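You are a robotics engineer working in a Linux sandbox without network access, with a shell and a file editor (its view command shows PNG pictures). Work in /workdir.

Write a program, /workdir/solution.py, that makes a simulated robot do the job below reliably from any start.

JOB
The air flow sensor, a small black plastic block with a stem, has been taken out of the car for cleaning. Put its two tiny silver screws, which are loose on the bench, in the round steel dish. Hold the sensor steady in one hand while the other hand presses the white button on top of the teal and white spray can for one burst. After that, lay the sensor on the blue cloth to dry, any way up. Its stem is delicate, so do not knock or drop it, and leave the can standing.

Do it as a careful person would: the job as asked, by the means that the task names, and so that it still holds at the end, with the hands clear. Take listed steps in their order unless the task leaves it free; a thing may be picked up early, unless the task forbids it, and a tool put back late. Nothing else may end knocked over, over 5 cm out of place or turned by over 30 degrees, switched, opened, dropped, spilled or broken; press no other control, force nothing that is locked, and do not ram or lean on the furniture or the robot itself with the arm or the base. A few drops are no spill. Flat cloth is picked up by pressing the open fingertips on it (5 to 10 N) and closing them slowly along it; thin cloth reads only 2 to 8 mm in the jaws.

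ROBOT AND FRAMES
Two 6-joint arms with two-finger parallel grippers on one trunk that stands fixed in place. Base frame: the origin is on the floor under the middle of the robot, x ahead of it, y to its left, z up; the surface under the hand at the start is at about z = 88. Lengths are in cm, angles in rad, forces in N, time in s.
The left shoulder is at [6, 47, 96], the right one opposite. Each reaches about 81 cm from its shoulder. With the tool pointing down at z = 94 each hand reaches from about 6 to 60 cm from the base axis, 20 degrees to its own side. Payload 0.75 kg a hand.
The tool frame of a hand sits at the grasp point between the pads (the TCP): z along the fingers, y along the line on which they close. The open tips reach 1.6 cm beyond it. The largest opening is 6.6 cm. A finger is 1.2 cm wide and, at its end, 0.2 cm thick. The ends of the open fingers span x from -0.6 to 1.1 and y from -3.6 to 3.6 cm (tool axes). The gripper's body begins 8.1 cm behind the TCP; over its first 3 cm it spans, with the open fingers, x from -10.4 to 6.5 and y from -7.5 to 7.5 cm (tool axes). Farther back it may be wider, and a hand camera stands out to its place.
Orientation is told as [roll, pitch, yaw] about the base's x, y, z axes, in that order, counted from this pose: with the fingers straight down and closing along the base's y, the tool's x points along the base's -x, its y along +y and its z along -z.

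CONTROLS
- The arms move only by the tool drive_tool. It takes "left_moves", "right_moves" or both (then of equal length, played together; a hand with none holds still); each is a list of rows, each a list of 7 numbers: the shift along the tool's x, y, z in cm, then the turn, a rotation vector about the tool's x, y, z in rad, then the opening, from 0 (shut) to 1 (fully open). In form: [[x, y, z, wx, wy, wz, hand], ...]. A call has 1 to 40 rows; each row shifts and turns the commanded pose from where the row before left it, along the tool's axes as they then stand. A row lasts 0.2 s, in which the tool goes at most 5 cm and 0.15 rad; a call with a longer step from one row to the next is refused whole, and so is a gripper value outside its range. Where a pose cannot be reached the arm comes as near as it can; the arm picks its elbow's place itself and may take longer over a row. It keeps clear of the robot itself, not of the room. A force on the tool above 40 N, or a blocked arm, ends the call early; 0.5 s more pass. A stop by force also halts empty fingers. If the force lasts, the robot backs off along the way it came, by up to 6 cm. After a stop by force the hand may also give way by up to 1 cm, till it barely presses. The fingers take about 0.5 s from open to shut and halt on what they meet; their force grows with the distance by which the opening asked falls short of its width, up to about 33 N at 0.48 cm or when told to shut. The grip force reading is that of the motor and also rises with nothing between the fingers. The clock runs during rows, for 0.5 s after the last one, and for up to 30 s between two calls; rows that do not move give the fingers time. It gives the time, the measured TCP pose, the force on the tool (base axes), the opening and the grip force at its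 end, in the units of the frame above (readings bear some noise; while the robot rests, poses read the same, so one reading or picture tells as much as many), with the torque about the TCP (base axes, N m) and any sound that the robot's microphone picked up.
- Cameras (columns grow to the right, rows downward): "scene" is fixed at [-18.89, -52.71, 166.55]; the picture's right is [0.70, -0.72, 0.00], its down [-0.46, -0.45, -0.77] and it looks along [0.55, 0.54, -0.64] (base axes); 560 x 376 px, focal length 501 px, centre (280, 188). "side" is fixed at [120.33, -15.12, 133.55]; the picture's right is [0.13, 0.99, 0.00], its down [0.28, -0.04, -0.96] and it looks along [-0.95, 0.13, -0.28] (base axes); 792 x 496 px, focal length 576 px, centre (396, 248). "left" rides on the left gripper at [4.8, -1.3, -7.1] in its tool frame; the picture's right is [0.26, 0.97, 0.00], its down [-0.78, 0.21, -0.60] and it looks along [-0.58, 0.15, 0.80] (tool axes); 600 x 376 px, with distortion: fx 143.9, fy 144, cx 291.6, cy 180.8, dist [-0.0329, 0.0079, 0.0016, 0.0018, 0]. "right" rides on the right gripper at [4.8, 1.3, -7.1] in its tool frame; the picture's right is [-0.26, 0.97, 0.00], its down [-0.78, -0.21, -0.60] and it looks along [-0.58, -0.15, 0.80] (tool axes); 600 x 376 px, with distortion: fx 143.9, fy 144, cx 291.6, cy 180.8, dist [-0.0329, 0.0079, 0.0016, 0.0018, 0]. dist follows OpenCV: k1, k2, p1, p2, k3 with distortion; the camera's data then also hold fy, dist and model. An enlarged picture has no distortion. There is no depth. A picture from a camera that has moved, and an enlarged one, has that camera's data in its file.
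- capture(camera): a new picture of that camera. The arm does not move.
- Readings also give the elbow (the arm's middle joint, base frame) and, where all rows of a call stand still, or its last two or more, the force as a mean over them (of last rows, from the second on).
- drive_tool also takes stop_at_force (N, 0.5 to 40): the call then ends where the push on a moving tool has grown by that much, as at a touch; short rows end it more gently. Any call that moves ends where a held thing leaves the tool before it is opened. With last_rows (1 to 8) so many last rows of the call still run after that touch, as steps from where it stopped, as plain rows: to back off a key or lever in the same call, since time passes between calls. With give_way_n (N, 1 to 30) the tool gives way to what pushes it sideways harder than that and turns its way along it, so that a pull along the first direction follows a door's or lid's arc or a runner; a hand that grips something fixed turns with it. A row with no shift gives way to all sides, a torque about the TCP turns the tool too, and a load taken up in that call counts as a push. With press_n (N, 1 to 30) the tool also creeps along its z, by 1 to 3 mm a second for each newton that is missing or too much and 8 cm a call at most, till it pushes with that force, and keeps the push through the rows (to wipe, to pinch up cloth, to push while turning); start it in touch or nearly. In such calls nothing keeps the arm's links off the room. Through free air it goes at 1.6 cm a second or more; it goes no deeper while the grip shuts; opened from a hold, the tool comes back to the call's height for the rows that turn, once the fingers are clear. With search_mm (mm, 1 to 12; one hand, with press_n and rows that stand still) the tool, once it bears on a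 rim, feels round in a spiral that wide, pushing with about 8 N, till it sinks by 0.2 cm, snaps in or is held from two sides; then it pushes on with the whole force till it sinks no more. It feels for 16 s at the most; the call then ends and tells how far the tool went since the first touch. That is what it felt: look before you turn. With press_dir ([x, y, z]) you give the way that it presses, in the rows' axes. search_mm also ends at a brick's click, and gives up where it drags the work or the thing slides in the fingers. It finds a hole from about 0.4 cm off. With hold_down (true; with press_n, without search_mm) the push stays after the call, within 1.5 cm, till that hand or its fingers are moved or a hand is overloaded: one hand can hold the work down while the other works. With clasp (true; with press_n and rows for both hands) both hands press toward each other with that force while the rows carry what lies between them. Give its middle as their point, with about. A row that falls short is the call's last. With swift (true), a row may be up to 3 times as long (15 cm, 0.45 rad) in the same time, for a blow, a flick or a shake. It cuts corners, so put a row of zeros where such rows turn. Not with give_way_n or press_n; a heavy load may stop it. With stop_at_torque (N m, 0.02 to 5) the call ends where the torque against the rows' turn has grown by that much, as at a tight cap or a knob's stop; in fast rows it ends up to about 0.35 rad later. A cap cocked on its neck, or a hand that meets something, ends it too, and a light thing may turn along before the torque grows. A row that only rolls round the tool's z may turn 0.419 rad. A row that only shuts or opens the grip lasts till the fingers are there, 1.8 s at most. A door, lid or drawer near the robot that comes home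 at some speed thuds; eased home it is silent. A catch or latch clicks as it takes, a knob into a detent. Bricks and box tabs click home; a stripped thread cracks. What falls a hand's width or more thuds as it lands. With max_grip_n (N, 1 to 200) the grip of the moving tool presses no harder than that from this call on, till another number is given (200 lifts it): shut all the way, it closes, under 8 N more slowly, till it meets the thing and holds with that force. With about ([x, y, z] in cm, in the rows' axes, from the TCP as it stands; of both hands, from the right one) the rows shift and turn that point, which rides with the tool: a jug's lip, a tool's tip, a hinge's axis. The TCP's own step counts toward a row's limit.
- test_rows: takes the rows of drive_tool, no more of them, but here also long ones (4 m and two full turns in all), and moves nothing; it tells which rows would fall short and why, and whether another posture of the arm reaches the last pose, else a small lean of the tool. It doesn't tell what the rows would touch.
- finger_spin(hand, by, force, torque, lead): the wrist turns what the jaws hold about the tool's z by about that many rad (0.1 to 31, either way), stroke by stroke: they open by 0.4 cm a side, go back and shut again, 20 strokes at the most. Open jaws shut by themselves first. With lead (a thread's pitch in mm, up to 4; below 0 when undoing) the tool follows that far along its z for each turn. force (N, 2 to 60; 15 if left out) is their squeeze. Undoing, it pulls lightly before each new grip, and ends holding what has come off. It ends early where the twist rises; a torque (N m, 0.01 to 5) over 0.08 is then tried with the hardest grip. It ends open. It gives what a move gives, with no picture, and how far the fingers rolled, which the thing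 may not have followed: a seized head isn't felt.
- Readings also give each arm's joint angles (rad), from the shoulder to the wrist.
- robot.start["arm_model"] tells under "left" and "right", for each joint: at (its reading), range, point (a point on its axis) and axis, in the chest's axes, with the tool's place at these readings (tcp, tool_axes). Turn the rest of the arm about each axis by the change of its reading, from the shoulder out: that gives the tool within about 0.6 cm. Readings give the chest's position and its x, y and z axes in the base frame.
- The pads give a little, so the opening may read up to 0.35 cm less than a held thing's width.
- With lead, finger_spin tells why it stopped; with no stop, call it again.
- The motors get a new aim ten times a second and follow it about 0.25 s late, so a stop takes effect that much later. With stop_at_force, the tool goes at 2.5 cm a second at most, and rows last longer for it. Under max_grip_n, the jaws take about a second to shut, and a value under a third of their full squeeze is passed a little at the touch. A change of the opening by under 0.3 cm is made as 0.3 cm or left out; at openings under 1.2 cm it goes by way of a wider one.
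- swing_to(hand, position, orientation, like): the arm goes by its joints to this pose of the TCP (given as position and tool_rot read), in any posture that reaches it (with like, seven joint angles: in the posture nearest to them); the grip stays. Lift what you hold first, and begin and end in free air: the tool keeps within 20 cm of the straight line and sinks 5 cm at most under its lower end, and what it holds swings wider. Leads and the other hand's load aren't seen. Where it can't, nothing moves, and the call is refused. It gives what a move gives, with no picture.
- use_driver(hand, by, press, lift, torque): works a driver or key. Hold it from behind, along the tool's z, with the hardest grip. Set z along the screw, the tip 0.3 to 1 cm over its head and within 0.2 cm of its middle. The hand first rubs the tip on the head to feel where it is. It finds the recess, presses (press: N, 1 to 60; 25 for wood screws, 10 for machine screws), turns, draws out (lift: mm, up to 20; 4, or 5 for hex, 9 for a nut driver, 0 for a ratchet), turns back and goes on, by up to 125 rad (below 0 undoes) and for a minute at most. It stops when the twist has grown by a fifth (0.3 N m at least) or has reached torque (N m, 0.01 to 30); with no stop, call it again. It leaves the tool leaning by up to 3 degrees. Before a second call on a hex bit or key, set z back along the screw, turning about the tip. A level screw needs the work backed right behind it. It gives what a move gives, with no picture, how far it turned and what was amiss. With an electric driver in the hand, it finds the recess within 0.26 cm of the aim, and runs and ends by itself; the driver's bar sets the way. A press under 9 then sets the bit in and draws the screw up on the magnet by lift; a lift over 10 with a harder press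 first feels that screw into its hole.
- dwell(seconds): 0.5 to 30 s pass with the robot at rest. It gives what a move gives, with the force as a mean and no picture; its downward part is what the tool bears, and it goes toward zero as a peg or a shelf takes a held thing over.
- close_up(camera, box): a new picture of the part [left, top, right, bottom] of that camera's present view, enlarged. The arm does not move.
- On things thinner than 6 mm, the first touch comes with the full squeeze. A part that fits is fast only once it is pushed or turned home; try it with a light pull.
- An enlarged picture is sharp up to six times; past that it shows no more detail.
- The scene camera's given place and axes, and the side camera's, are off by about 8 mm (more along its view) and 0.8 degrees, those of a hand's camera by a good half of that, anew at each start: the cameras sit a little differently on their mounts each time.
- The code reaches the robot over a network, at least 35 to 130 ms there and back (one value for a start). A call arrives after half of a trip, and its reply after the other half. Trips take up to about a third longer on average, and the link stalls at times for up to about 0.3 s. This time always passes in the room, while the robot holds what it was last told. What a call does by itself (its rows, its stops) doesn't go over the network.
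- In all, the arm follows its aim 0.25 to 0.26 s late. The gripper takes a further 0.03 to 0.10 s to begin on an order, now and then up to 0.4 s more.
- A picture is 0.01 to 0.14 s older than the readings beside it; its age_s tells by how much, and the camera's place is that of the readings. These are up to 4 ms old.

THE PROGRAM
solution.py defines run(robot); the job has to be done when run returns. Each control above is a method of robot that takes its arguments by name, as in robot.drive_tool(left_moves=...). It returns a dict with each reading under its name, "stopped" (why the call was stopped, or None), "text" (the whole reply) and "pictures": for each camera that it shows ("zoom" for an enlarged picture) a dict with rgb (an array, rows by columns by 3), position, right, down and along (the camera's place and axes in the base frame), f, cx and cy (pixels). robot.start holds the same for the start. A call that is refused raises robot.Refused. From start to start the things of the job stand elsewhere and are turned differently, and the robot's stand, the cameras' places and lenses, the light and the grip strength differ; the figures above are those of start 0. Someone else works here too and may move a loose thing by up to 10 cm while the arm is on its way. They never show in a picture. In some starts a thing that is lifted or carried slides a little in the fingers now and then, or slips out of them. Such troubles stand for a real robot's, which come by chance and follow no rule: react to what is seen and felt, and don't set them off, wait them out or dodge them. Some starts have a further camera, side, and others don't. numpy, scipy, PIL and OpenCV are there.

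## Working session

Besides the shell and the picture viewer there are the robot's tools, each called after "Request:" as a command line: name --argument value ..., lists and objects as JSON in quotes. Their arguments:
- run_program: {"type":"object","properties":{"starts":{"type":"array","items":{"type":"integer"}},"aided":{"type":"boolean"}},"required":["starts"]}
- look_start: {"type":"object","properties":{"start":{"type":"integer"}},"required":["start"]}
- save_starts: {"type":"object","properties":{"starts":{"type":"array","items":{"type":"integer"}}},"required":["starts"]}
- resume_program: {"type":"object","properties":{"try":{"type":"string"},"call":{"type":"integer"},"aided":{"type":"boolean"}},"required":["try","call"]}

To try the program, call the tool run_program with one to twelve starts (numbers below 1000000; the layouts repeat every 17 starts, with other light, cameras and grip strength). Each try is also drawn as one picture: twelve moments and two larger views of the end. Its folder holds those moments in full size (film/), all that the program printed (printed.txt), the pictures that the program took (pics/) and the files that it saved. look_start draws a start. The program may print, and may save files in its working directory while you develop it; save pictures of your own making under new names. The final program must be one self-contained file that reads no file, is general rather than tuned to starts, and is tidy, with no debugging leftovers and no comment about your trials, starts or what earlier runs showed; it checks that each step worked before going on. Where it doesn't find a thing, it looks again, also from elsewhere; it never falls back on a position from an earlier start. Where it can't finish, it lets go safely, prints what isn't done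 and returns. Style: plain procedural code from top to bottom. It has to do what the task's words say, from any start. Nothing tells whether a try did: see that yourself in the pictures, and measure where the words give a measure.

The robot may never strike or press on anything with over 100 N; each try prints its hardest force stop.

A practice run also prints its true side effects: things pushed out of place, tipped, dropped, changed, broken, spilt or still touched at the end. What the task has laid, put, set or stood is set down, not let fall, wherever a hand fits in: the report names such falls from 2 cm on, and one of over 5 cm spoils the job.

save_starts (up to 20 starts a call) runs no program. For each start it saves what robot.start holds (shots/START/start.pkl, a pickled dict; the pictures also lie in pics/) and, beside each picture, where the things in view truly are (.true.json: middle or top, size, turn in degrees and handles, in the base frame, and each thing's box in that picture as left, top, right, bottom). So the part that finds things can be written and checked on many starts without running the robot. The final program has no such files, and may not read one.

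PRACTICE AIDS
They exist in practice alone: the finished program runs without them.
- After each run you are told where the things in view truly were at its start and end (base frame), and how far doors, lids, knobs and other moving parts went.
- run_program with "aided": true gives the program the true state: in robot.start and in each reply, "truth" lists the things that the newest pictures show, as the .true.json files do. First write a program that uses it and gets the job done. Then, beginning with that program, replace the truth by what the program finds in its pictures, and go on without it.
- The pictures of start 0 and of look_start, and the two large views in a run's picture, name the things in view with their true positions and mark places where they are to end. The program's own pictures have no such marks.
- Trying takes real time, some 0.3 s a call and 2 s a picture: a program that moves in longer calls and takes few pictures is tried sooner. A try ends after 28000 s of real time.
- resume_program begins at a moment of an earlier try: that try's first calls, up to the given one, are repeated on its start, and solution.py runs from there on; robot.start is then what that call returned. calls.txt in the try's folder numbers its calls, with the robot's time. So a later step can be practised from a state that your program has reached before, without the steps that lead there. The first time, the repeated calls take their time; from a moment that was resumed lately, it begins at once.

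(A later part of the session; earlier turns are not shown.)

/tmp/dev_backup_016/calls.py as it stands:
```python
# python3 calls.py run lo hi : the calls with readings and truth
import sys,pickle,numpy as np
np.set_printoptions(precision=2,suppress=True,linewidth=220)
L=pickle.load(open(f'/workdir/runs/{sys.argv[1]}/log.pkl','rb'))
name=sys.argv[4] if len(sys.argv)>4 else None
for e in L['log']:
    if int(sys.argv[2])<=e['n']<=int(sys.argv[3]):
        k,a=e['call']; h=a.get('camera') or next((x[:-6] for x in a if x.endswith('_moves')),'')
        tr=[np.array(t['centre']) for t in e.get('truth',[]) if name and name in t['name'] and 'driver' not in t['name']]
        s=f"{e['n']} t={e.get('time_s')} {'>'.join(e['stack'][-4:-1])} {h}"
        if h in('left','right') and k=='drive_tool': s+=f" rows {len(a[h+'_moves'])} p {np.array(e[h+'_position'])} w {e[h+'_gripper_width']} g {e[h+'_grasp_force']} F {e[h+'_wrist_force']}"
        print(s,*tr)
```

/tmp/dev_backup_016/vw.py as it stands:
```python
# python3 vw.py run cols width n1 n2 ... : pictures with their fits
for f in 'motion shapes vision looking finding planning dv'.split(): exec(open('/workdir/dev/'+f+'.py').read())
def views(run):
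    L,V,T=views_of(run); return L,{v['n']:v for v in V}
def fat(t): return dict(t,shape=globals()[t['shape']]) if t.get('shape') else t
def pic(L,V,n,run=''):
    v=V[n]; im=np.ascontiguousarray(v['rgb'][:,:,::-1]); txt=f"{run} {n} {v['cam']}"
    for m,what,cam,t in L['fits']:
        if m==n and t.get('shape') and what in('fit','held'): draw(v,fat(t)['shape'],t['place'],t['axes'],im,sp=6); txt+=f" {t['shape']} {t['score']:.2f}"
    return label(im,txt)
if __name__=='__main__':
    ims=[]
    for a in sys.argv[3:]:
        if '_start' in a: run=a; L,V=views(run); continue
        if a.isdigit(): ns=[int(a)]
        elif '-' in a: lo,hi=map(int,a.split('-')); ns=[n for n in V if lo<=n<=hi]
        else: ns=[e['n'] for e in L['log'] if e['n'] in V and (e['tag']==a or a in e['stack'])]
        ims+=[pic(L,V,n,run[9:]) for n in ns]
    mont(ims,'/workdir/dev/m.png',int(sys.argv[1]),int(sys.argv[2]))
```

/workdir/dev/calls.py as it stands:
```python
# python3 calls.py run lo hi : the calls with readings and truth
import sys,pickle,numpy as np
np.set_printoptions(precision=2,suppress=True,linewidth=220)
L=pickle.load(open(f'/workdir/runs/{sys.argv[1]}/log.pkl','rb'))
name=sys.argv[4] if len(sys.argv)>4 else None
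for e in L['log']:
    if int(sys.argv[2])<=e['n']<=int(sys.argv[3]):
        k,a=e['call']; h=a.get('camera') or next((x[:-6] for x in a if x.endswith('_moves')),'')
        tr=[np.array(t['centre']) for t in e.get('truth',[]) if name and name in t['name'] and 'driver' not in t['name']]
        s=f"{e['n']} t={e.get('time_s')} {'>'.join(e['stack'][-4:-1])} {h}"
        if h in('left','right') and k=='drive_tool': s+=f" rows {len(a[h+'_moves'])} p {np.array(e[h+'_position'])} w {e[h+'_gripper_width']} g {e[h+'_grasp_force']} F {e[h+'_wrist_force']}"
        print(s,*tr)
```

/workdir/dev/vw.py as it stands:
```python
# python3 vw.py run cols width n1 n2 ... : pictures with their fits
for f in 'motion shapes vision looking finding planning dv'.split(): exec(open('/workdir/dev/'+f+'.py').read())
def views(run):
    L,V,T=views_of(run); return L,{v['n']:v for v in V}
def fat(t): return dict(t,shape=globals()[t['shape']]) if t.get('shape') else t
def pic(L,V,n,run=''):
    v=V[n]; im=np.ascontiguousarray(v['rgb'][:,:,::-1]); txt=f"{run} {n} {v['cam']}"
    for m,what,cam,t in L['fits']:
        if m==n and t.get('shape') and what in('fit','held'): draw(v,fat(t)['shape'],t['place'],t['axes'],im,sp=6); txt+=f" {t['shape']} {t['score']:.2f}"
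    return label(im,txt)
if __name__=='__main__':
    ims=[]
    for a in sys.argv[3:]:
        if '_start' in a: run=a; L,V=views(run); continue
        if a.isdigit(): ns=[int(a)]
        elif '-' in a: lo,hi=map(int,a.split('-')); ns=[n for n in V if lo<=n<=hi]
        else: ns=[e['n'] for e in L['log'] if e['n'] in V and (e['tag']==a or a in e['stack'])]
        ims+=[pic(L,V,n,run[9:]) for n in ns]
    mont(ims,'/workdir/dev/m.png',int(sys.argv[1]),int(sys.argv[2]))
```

View /workdir/dev/m.png

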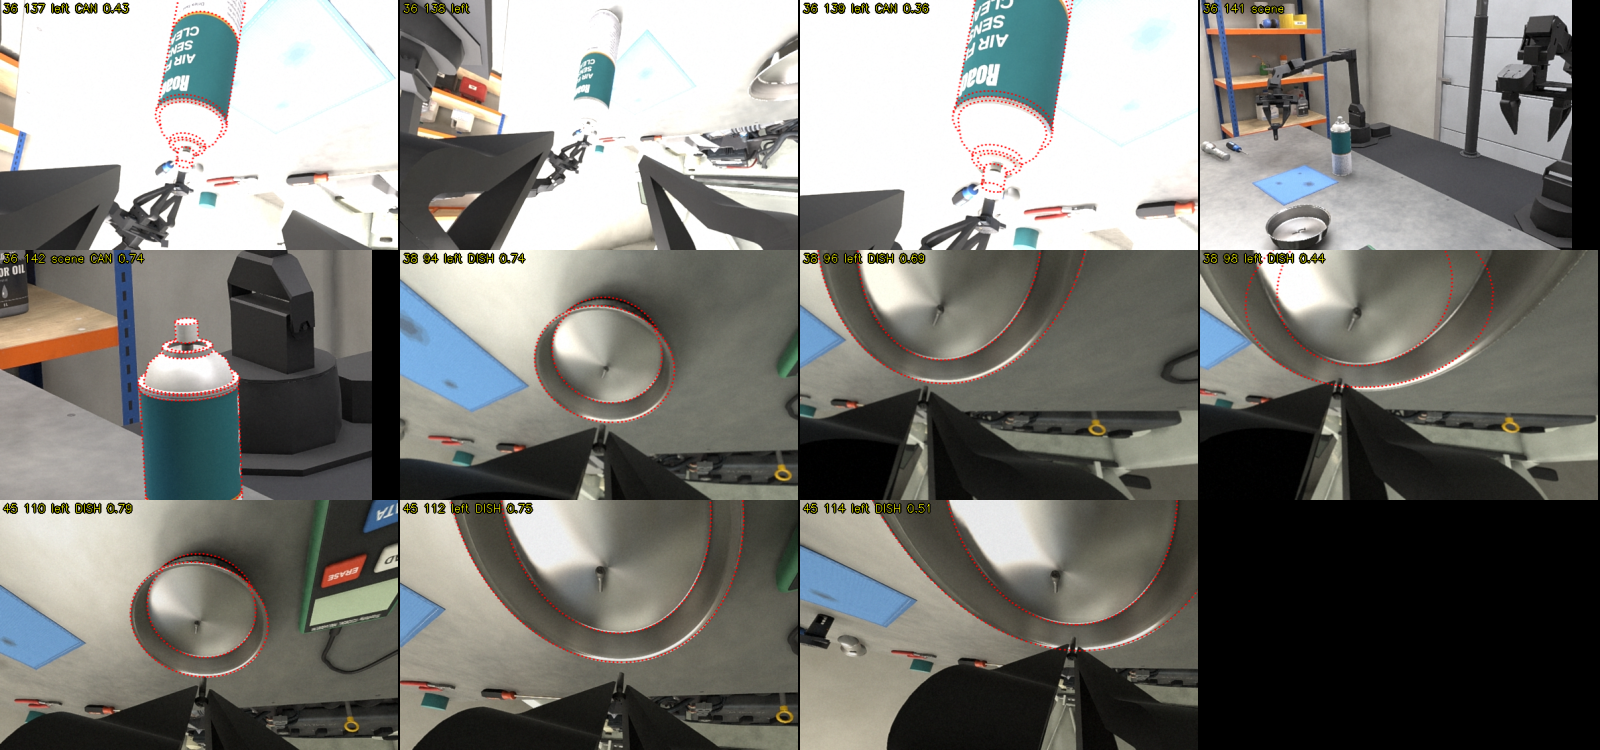

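```bash
cd /workdir/dev && awk -F'[][]' '($2>=108 && $2<=122) || ($2>=173 && $2<=178)' ../runs/019_start35/dbg.txt| cut -c1-120; echo; awk -F'[][]' '$2>=96 && $2<=138 && /SCREW/ || $2>=159 && $2<=185 && /SCREW/' ../runs/019_start37/dbg.txt | cut -c1-120; python3 vw.py 5 320 019_start35 screws_in_dish 175-178 > /dev/null
```

```text
[109] fit left DISH 0.78 at [51.99 10.8  88.02] up [0.02 0.05 1.  ] err [0.19 0.2 ]
[114] fit left DISH 0.77 at [52.09 11.06 88.03] up [0.   0.06 1.  ] err [0.29 0.46]
[116] fit left SCREW 0.72 at [52.48  9.76 89.44] up [-0.99  0.    0.12] err [0.37 0.33]
[117] fit left SCREW 0.33 at [56.38 15.68 89.69] up [-0.99  0.    0.12] err [4.01 4.22]
[119] fit left DISH 0.76 at [52.19 11.14 87.89] up [0.03 0.05 1.  ] err [0.39 0.54]
[121] fit left SCREW 0.91 at [53.79 10.6  89.48] up [-0.99 -0.    0.13] err [0.28 0.38]
[122] fit left SCREW 0.32 at [61.73 12.44 89.63] up [-0.99 -0.    0.12] err [8.42 2.33]
[173] guess  SCREW 0.62 at [36.44 -9.06 88.17] up [-0.99 -0.    0.12] err [-16.   -19.17]
[176] fit left CAN_BODY 0.83 at [ 37.03 -13.48  87.67] up [0.05 0.04 1.  ] err [ 0.03 -0.48]
[178] fit left SCREW 0.67 at [ 39.78 -25.27  88.18] up [-0.99  0.    0.12] err [-11.3 -34.7]

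[96] guess  SCREW 0.93 at [32.71 -7.72 88.01] up [-0.  0.  1.] err [1.31 1.08]
[100] fit left SCREW 0.92 at [ 32.61 -10.54  88.02] up [-0.01 -0.01  1.  ] err [ 1.22 -1.74]
[101] fit left SCREW 0.42 at [ 42.73 -20.34  88.02] up [-0. -0.  1.] err [ 11.33 -11.54]
[102] fit left SCREW 0.47 at [ 38.38 -12.89  88.17] up [-0.99  0.    0.13] err [ 6.74 -3.29]
[105] fit left SCREW 0.57 at [31.13 -8.15 88.32] up [-0.99 -0.    0.13] err [0.5  0.31]
[122] guess  SCREW 0.62 at [32.41 -7.56 88.  ] up [0. 0. 1.] err [1.01 1.24]
[126] fit left SCREW 0.91 at [ 32.67 -10.6   88.01] up [-0.01 -0.01  1.  ] err [ 1.28 -1.79]
[127] fit left SCREW 0.45 at [ 38.42 -12.94  88.16] up [-0.99  0.    0.13] err [ 6.78 -3.33]
[130] fit left SCREW 0.48 at [31.6  -6.31 88.13] up [-0.99 -0.    0.13] err [0.02 1.66]
[134] fit left SCREW 0.57 at [30.94 -7.52 87.68] up [-0.   -0.02  1.  ] err [-0.45  1.3 ]
[138] fit left SCREW 0.47 at [31.98 -7.86 87.54] up [-0.   -0.03  1.  ] err [0.58 0.96]
[159] guess  SCREW 0.93 at [32.72 -7.71 88.  ] up [ 0. -0.  1.] err [1.32 1.09]
[163] fit left SCREW 0.89 at [ 32.72 -10.62  88.02] up [-0.01 -0.01  1.  ] err [ 1.33 -1.82]
[164] fit left SCREW 0.43 at [ 43.28 -20.98  87.99] up [-0. -0.  1.] err [ 11.88 -12.18]
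[165] fit left SCREW 0.45 at [ 38.65 -13.16  88.15] up [-0.99  0.    0.13] err [ 7.05 -3.54]
[168] fit left SCREW 0.49 at [32.09 -9.43 88.18] up [-0.99 -0.    0.12] err [0.22 0.07]
[172] fit left SCREW 0.51 at [30.49 -8.11 87.7 ] up [ 0.01 -0.01  1.  ] err [-0.92  0.7 ]
[178] fit left SCREW 0.61 at [31.17 -8.11 87.57] up [ 0.01 -0.02  1.  ] err [-0.23  0.71]
[184] fit left SCREW 0.68 at [31.23 -8.1  87.62] up [ 0.   -0.01  1.  ] err [-0.17  0.71]
```

View /workdir/dev/m.png

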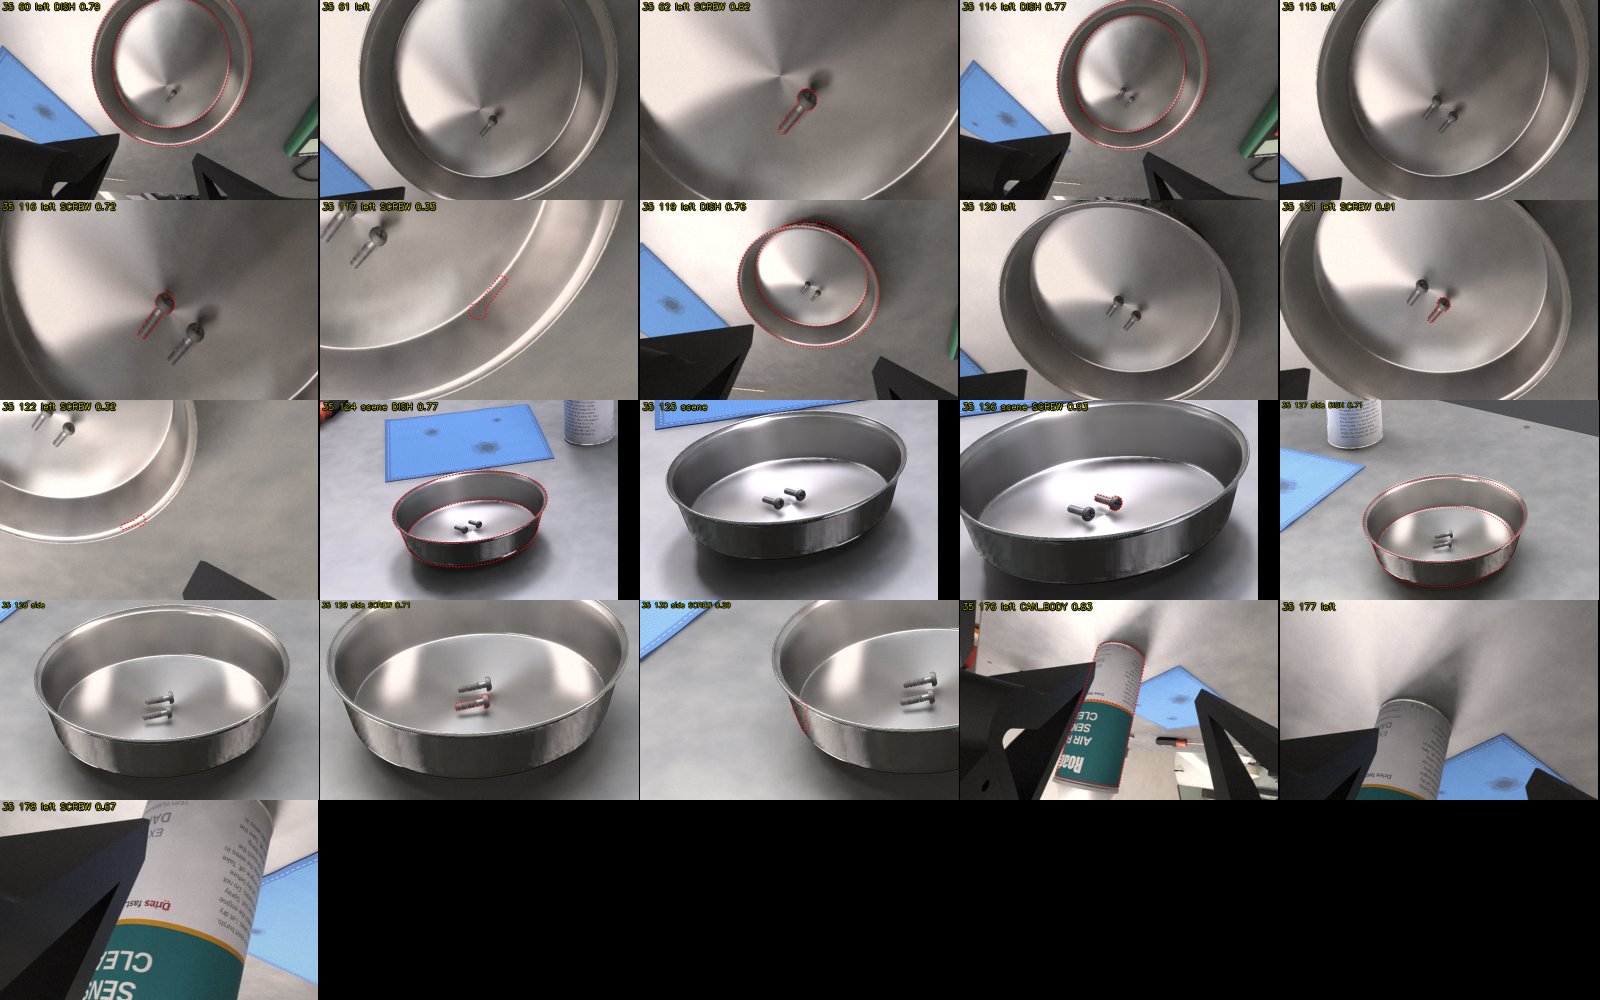

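```bash
cd /workdir/dev && python3 vw.py 4 400 019_start37 100 105 130 134 138 168 172 178 184 016_start3 close_in > /dev/null; python3 - <<'E'
import cv2
im=cv2.imread('/workdir/dev/m.png'); cv2.imwrite('/workdir/dev/m.png',im[:750])
E
python3 calls.py 019_start37 97 106 | cut -c1-150
```

```text
97 t=200.5 look_from_above>travel>follow left rows 23 p [28.09  1.75 98.08] w 6.6 g 0.0 F [1.1, -2.3, 0.0]
98 t=None mind_can>look_closely>look left
99 t=None find_screw>confirm_screw>look left
100 t=None confirm_screw>look_closely>look left
101 t=None confirm_screw>look_closely>look left
102 t=None confirm_screw>look_closely>look left
103 t=210.2 pick_screw>travel>follow left rows 9 p [27.99 -7.08 94.56] w 6.6 g 0.0 F [-2.1, 12.0, -2.9]
104 t=211.6 stow_screws>pick_screw>set_fingers left rows 3 p [27.99 -7.1  94.6 ] w 3.0 g 0.1 F [-1.7, 6.2, -1.4]
105 t=None track>look_closely>look left
106 t=None mind_can>look_closely>look left
```

View /workdir/dev/m.png

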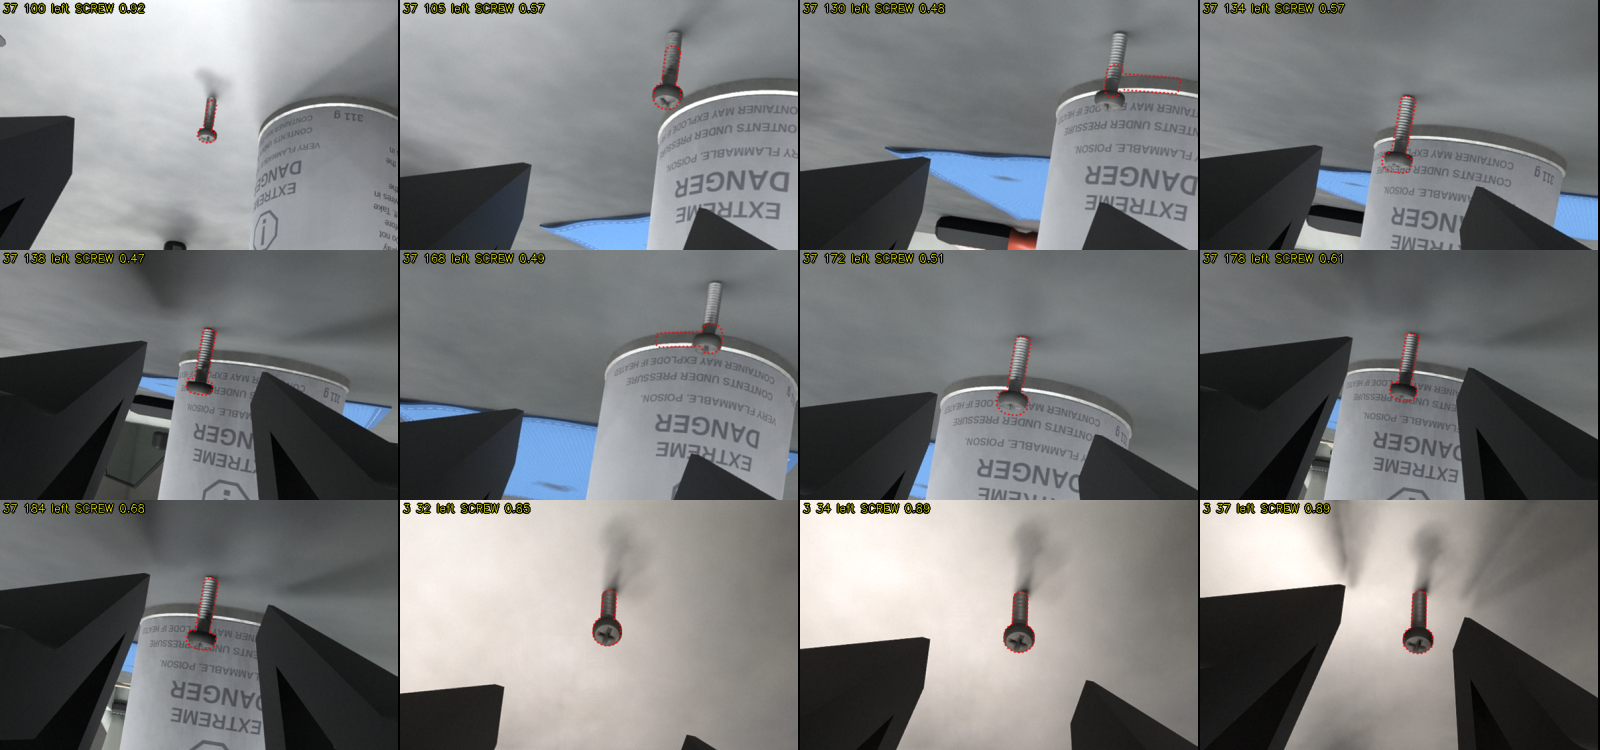

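```bash
cd /workdir/dev; wc -l motion.py shapes.py vision.py looking.py finding.py planning.py job.py shim.py; cat motion.py
```

```text
  278 motion.py
   56 shapes.py
  144 vision.py
   93 looking.py
  188 finding.py
  194 planning.py
  501 job.py
   41 shim.py
 1495 total
import numpy as np
import cv2
from scipy import ndimage
from scipy.spatial.transform import Rotation

BENCH, CLUTTER = 88.0, 2.0
HANDS = ("left", "right")
MIRROR = {"left": -1, "right": 1}
UPPER_ARM, FOREARM, HAND, ELBOW_BEND = 30.59, 30.0, 19.97, 0.1958
JOINT_LOW = np.array([-2.9, -1.7, 0.72, -2.9, 0.1, -2.95])
JOINT_HIGH = np.array([2.9, 1.15, 3.0, 2.9, 2.13, 2.95])
JOINT_FRICTION = np.array([0.003, 0.019, 0.009, 0.005, 0.005, 0.005])
FULL_OPENING, TIP, PAD = 6.6, 1.6, 0.25
DOWN = np.diag([-1.0, 1.0, -1.0])
UP = np.array([0.0, 0.0, 1.0])
DISH_FLOOR, DISH_RIM, DISH_RADIUS = 1.35, 4.2, 7.5
arms = {}
cameras = {}
things = {}
tried = []


class Setback(Exception):
    """A step did not go as planned."""


def turn_x(a):
    return np.array([[1, 0, 0], [0, np.cos(a), -np.sin(a)], [0, np.sin(a), np.cos(a)]])


def turn_y(a):
    return np.array([[np.cos(a), 0, np.sin(a)], [0, 1, 0], [-np.sin(a), 0, np.cos(a)]])


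def turn_z(a):
    return np.array([[np.cos(a), -np.sin(a), 0], [np.sin(a), np.cos(a), 0], [0, 0, 1]])


def turn_by(vector):
    return Rotation.from_rotvec(vector).as_matrix()


def turn_between(a, b):
    return Rotation.from_matrix(a.T @ b).as_rotvec()


def pointing(heading, tilt):
    return turn_z(heading) @ turn_y(-tilt) @ DOWN


def other_hand(hand):
    return HANDS[1 - HANDS.index(hand)]


def middle_of(thing):
    return thing["place"] + thing["axes"] @ thing["shape"]["middle"]


def shoulder(hand):
    return np.array([6.0, -47.0 * MIRROR[hand], 96.0])


def heading_to(hand, point):
    return np.arctan2(point[1] - shoulder(hand)[1], point[0] - shoulder(hand)[0])


def links(hand, q):
    s = MIRROR[hand]
    waist = turn_z(s * q[0])
    elbow = shoulder(hand) + UPPER_ARM * (waist @ turn_y(q[1] + ELBOW_BEND))[:, 2]
    forearm = waist @ turn_y(q[1] + q[2])
    wrist = elbow + FOREARM * forearm[:, 2]
    axes = forearm @ turn_z(s * q[3]) @ turn_y(q[4]) @ turn_z(s * q[5])
    return elbow, wrist, wrist + HAND * axes[:, 2], axes


def tool_pose(hand, q):
    return links(hand, q)[2:]


def joints_for(hand, place, axes):
    s = MIRROR[hand]
    d = place - HAND * axes[:, 2] - shoulder(hand)
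    c = (d @ d - UPPER_ARM ** 2 - FOREARM ** 2) / (2 * UPPER_ARM * FOREARM)
    bend = np.arccos(np.clip(c, -1, 1))
    lean = np.arctan2(np.hypot(d[0], d[1]), d[2]) - np.arctan2(FOREARM * np.sin(bend), UPPER_ARM + FOREARM * np.cos(bend))
    heading = np.arctan2(d[1], d[0])
    m = (turn_z(heading) @ turn_y(lean + bend)).T @ axes
    return np.array([s * heading, lean - ELBOW_BEND, bend + ELBOW_BEND, s * np.arctan2(m[1, 2], m[0, 2]),
                     np.arccos(np.clip(m[2, 2], -1, 1)), s * np.arctan2(m[2, 1], -m[2, 0])])


def joint_room(q):
    return min((q - JOINT_LOW).min(), (JOINT_HIGH - q).min())


FINGER_TIP = np.array([[0.75, 0.05, TIP], [-0.25, 0.05, TIP], [0.75, 0.22, TIP], [-0.25, 0.22, TIP]])
FINGER_ROOT = np.array([[0.55, 0.08, -4.4], [-2.35, 0.6, -4.4], [2.0, 2.74, -4.4], [-1.6, 2.79, -4.4]])
FINGER_BALLS = np.vstack([np.c_[np.linspace(FINGER_TIP, FINGER_ROOT, 7).reshape(-1, 3), np.full(28, 0.2)],
                          [[1.0, 1.7, -5.5, 1.6], [-0.6, 1.7, -5.5, 1.6]]])
BODY_BALLS = np.array([[0, y, -8.3, 2.7] for y in (-5.4, -2.7, 0, 2.7, 5.4)]
                      + [[4.8, 0, -9.3, 2.3], [-7.0, 0, -11.6, 2.8], [-9.0, 0, -10.6, 2.8],
                         [0, 0, -12.5, 3.6], [0, 0, -16, 4.2], [0, 0, -20, 4.0]])


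def arm_balls(hand, q, width):
    """Balls that fill the arm: centres, radii, and which of them belong to the fingers and their load."""
    elbow, wrist, place, axes = links(hand, q)
    finger = FINGER_BALLS + [0, width / 2, 0, 0]
    balls = [finger, finger * [1, -1, 1, 1]]
    held = arms[hand]["held"]
    if held:
        balls.append(np.c_[held["shape"]["balls"][:, :3] @ held["axes"].T + held["place"], held["shape"]["balls"][:, 3]])
    tool = np.vstack(balls + [BODY_BALLS])
    forearm = wrist + np.linspace(0.15, 1, 7)[:, None] * (elbow - wrist)
    radii = np.r_[tool[:, 3], np.full(7, 4.0)]
    return np.vstack([tool[:, :3] @ axes.T + place, forearm]), radii, np.arange(len(radii)) < len(tool) - len(BODY_BALLS)


def clearance(hand, q, width, touching=None):
    """The least gap to the known things and the other arm. Unless the hand is to touch something, it also stays over low clutter."""
    points, radii, fingers = arm_balls(hand, q, width)
    heights = points[:, 2] - arms[hand]["level"]
    gaps = [np.where(fingers, np.inf, heights) if touching else heights - (CLUTTER if "can" in things else BUTTON_TOP)]
    for name, thing in things.items():
        if name != touching and "shape" in thing:
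            r = np.hypot(*(points - middle_of(thing))[:, :2].T)
            gaps += [np.hypot(np.maximum(0, np.maximum(r - outer, inner - r)), np.maximum(0, heights - top))
                     for inner, outer, top in thing["shape"]["bulk"]]
    other = other_hand(hand)
    there, sizes, _ = arm_balls(other, arms[other]["q"], arms[other]["width"])
    gaps.append((np.linalg.norm(points[:, None] - there, axis=2) - sizes).min(1) - 1.0)
    return (np.min(gaps, 0) - radii).min()


def roominess(hand, place, axes, back, width, touching=None, least=0.6):
    """How well a pose suits the arm, together with the way to it from place + back."""
    path = [joints_for(hand, place + share * back, axes) for share in (0, 0.5, 1)]
    room = min(joint_room(q) for q in path)
    gap = min(clearance(hand, q, width, touching) for q in path) if room > 0 else 0
    if gap < least:
        return -np.inf
    return 3 * np.log(min(gap, least + 3.5)) + 5 * min(room, 0.35) - 0.4 * abs(path[0][3]) - 0.3 * abs(path[0][5])


def best_rating(options):
    return max((option[0] for option in options), default=-np.inf)


def best_of(options, what):
    """The rest of the option whose first entry is highest."""
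    best = max(options, key=lambda option: option[0], default=[-np.inf])
    if best[0] == -np.inf:
        raise Setback(f"no room to {what}")
    return best[1:]


def note(reply):
    for hand in HANDS:
        arm = arms[hand]
        arm["q"] = np.array(reply[hand + "_joint angles"])[[0, 1, 3, 4, 5, 6]]
        arm["place"] = np.array(reply[hand + "_position"])
        arm["axes"] = Rotation.from_euler("xyz", reply[hand + "_tool_rot"]).as_matrix() @ DOWN
        arm["width"] = reply[hand + "_gripper_width"]


def wake_arms(robot):
    for hand in HANDS:
        arms[hand] = {"sag": np.array([0, -0.01, 0, 0, 0, 0.0]), "opening": 1.0, "mount": np.zeros(3),
                      "level": BENCH, "held": None, "clicked": False}
    note(robot.start)
    for hand in HANDS:
        arms[hand]["aim"] = arms[hand]["home"] = joints_for(hand, arms[hand]["place"], arms[hand]["axes"])


def drive(robot, hand, aims, openings=None, **options):
    """Leads the arm through the joint angles, one row for each."""
    arm = arms[hand]
    openings = [arm["opening"]] * len(aims) if openings is None else openings
    for first in range(0, len(aims), 40):
        poses = [tool_pose(hand, q) for q in [arm["aim"], *aims[first:first + 40]]]
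        rows = [[float(v) for v in (*(r0.T @ (p1 - p0)), *turn_between(r0, r1), opening)]
                for (p0, r0), (p1, r1), opening in zip(poses, poses[1:], openings[first:])]
        reply = robot.drive_tool(**{hand + "_moves": rows}, **options)
        note(reply)
        arm["aim"], arm["opening"] = aims[first + len(rows) - 1], rows[-1][6]
        arm["clicked"] |= "click" in reply["text"]
        if reply["stopped"]:
            arm["aim"] = arm["q"] + arm["sag"]
            raise Setback(f"the {hand} arm was stopped: {reply['stopped']}")


def steps_between(hand, q0, q1, pace):
    poses = [tool_pose(hand, q) for q in np.linspace(q0, q1, 7)]
    shift = max(np.linalg.norm(b[0] - a[0]) for a, b in zip(poses, poses[1:]))
    turn = max(np.linalg.norm(turn_between(a[1], b[1])) for a, b in zip(poses, poses[1:]))
    count = int(np.ceil(6 * max(shift / pace, turn / min(0.12, 0.06 * pace), 1e-3)))
    return list(np.linspace(q0, q1, count + 1)[1:])


def follow(robot, hand, path, pace=3.0):
    """Aims ahead of the path by the joints' sag and friction. The lead for friction ends with the move, or the arm creeps on."""
    arm = arms[hand]
    aims, q = [arm["aim"]], arm["q"]
    for goal in path:
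        way = np.sign(goal - q) * (np.abs(goal - q) > 0.002)
        lead = arm["sag"] + way * JOINT_FRICTION
        aims += steps_between(hand, aims[-1], q + lead, 3.0)
        aims += steps_between(hand, aims[-1], goal + lead, pace)
        q = goal
    drive(robot, hand, aims[1:] + [aims[-1], q + arm["sag"]])
    arm["sag"] = arm["sag"] + q - arm["q"]


def reach(robot, hand, place, axes, pace=1.5, within=0.2):
    """Corrects until the tool is there. If it does not get there it may bear on something, so the push is taken off."""
    arm, goal, sags = arms[hand], joints_for(hand, place, axes), []
    for _ in range(4):
        follow(robot, hand, [goal], pace)
        if np.linalg.norm(arm["place"] - place) < within:
            return
        sags.append(arm["sag"] - goal + arm["q"])
    arm["sag"] = sags[0]
    drive(robot, hand, [arm["q"] + arm["sag"]] * 2)


def set_fingers(robot, hand, width, rows=1, **options):
    arm = arms[hand]
    openings = list(np.linspace(arm["opening"], width / FULL_OPENING, rows + 1)[1:]) + [width / FULL_OPENING] * 2
    drive(robot, hand, [arm["aim"]] * len(openings), openings, **options)


def sink(robot, hand, depths):
    """Lowers the tool step by step. After each, tells how far it lags behind."""
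    arm, lag = arms[hand], 0.0
    place, axes = tool_pose(hand, arm["q"])
    height, friction = arm["place"][2], JOINT_FRICTION * np.sign(joints_for(hand, place - UP, axes) - arm["q"])
    for asked in depths:
        lead = arm["sag"] + friction * np.clip(1.2 - lag / 4, 0, 1)
        drive(robot, hand, [joints_for(hand, place - asked * UP, axes) + lead] * 2)
        lag = arm["place"][2] - height + asked
        yield lag


def shift(robot, hand, by, pace=1.5):
    place, axes = tool_pose(hand, arms[hand]["q"])
    goal = joints_for(hand, place + by, axes)
    follow(robot, hand, [np.clip(goal, JOINT_LOW - 0.05, JOINT_HIGH + 0.02)], pace)


def path_clearance(hand, path, width):
    return min(clearance(hand, q, width) for a, b in zip(path, path[1:])
               for q in np.linspace(a, b, int(np.abs(b - a)[:5].max() / 0.04 + abs(b - a)[5] / 0.2) + 2))


def travel(robot, hand, goal):
    """Goes to the joint angles through free air, over and round what is in the way."""
    arm = arms[hand]
    start, width = arm["q"], arm["width"]
    wanted = min(3.5, clearance(hand, start, width) - 0.3, clearance(hand, goal, width) - 0.3)
    paths = [[start, goal]]
    for lift, back in [(lift, back) for lift in (0, 4, 9, 15, 22, 30) for back in (0, 8, 16)][1:]:
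        raised = []
        for q in (start, goal):
            place, axes = tool_pose(hand, q)
            place = place + turn_z(heading_to(hand, place)) @ [-back, 0, lift]
            raised.append(np.clip(joints_for(hand, place, axes), JOINT_LOW, JOINT_HIGH))
        paths += [[start, raised[1], goal], [start, raised[0], goal], [start, *raised, goal]]
    for path in paths:
        if path_clearance(hand, path, width) >= wanted:
            return follow(robot, hand, path[1:], 2.0 if arm["held"] else 3.0)
    raise Setback(f"no clear way for the {hand} arm")


def park(robot, hand):
    arm = arms[hand]
    if np.abs(arm["q"] - arm["home"]).max() > 0.15:
        travel(robot, hand, arm["home"])
```

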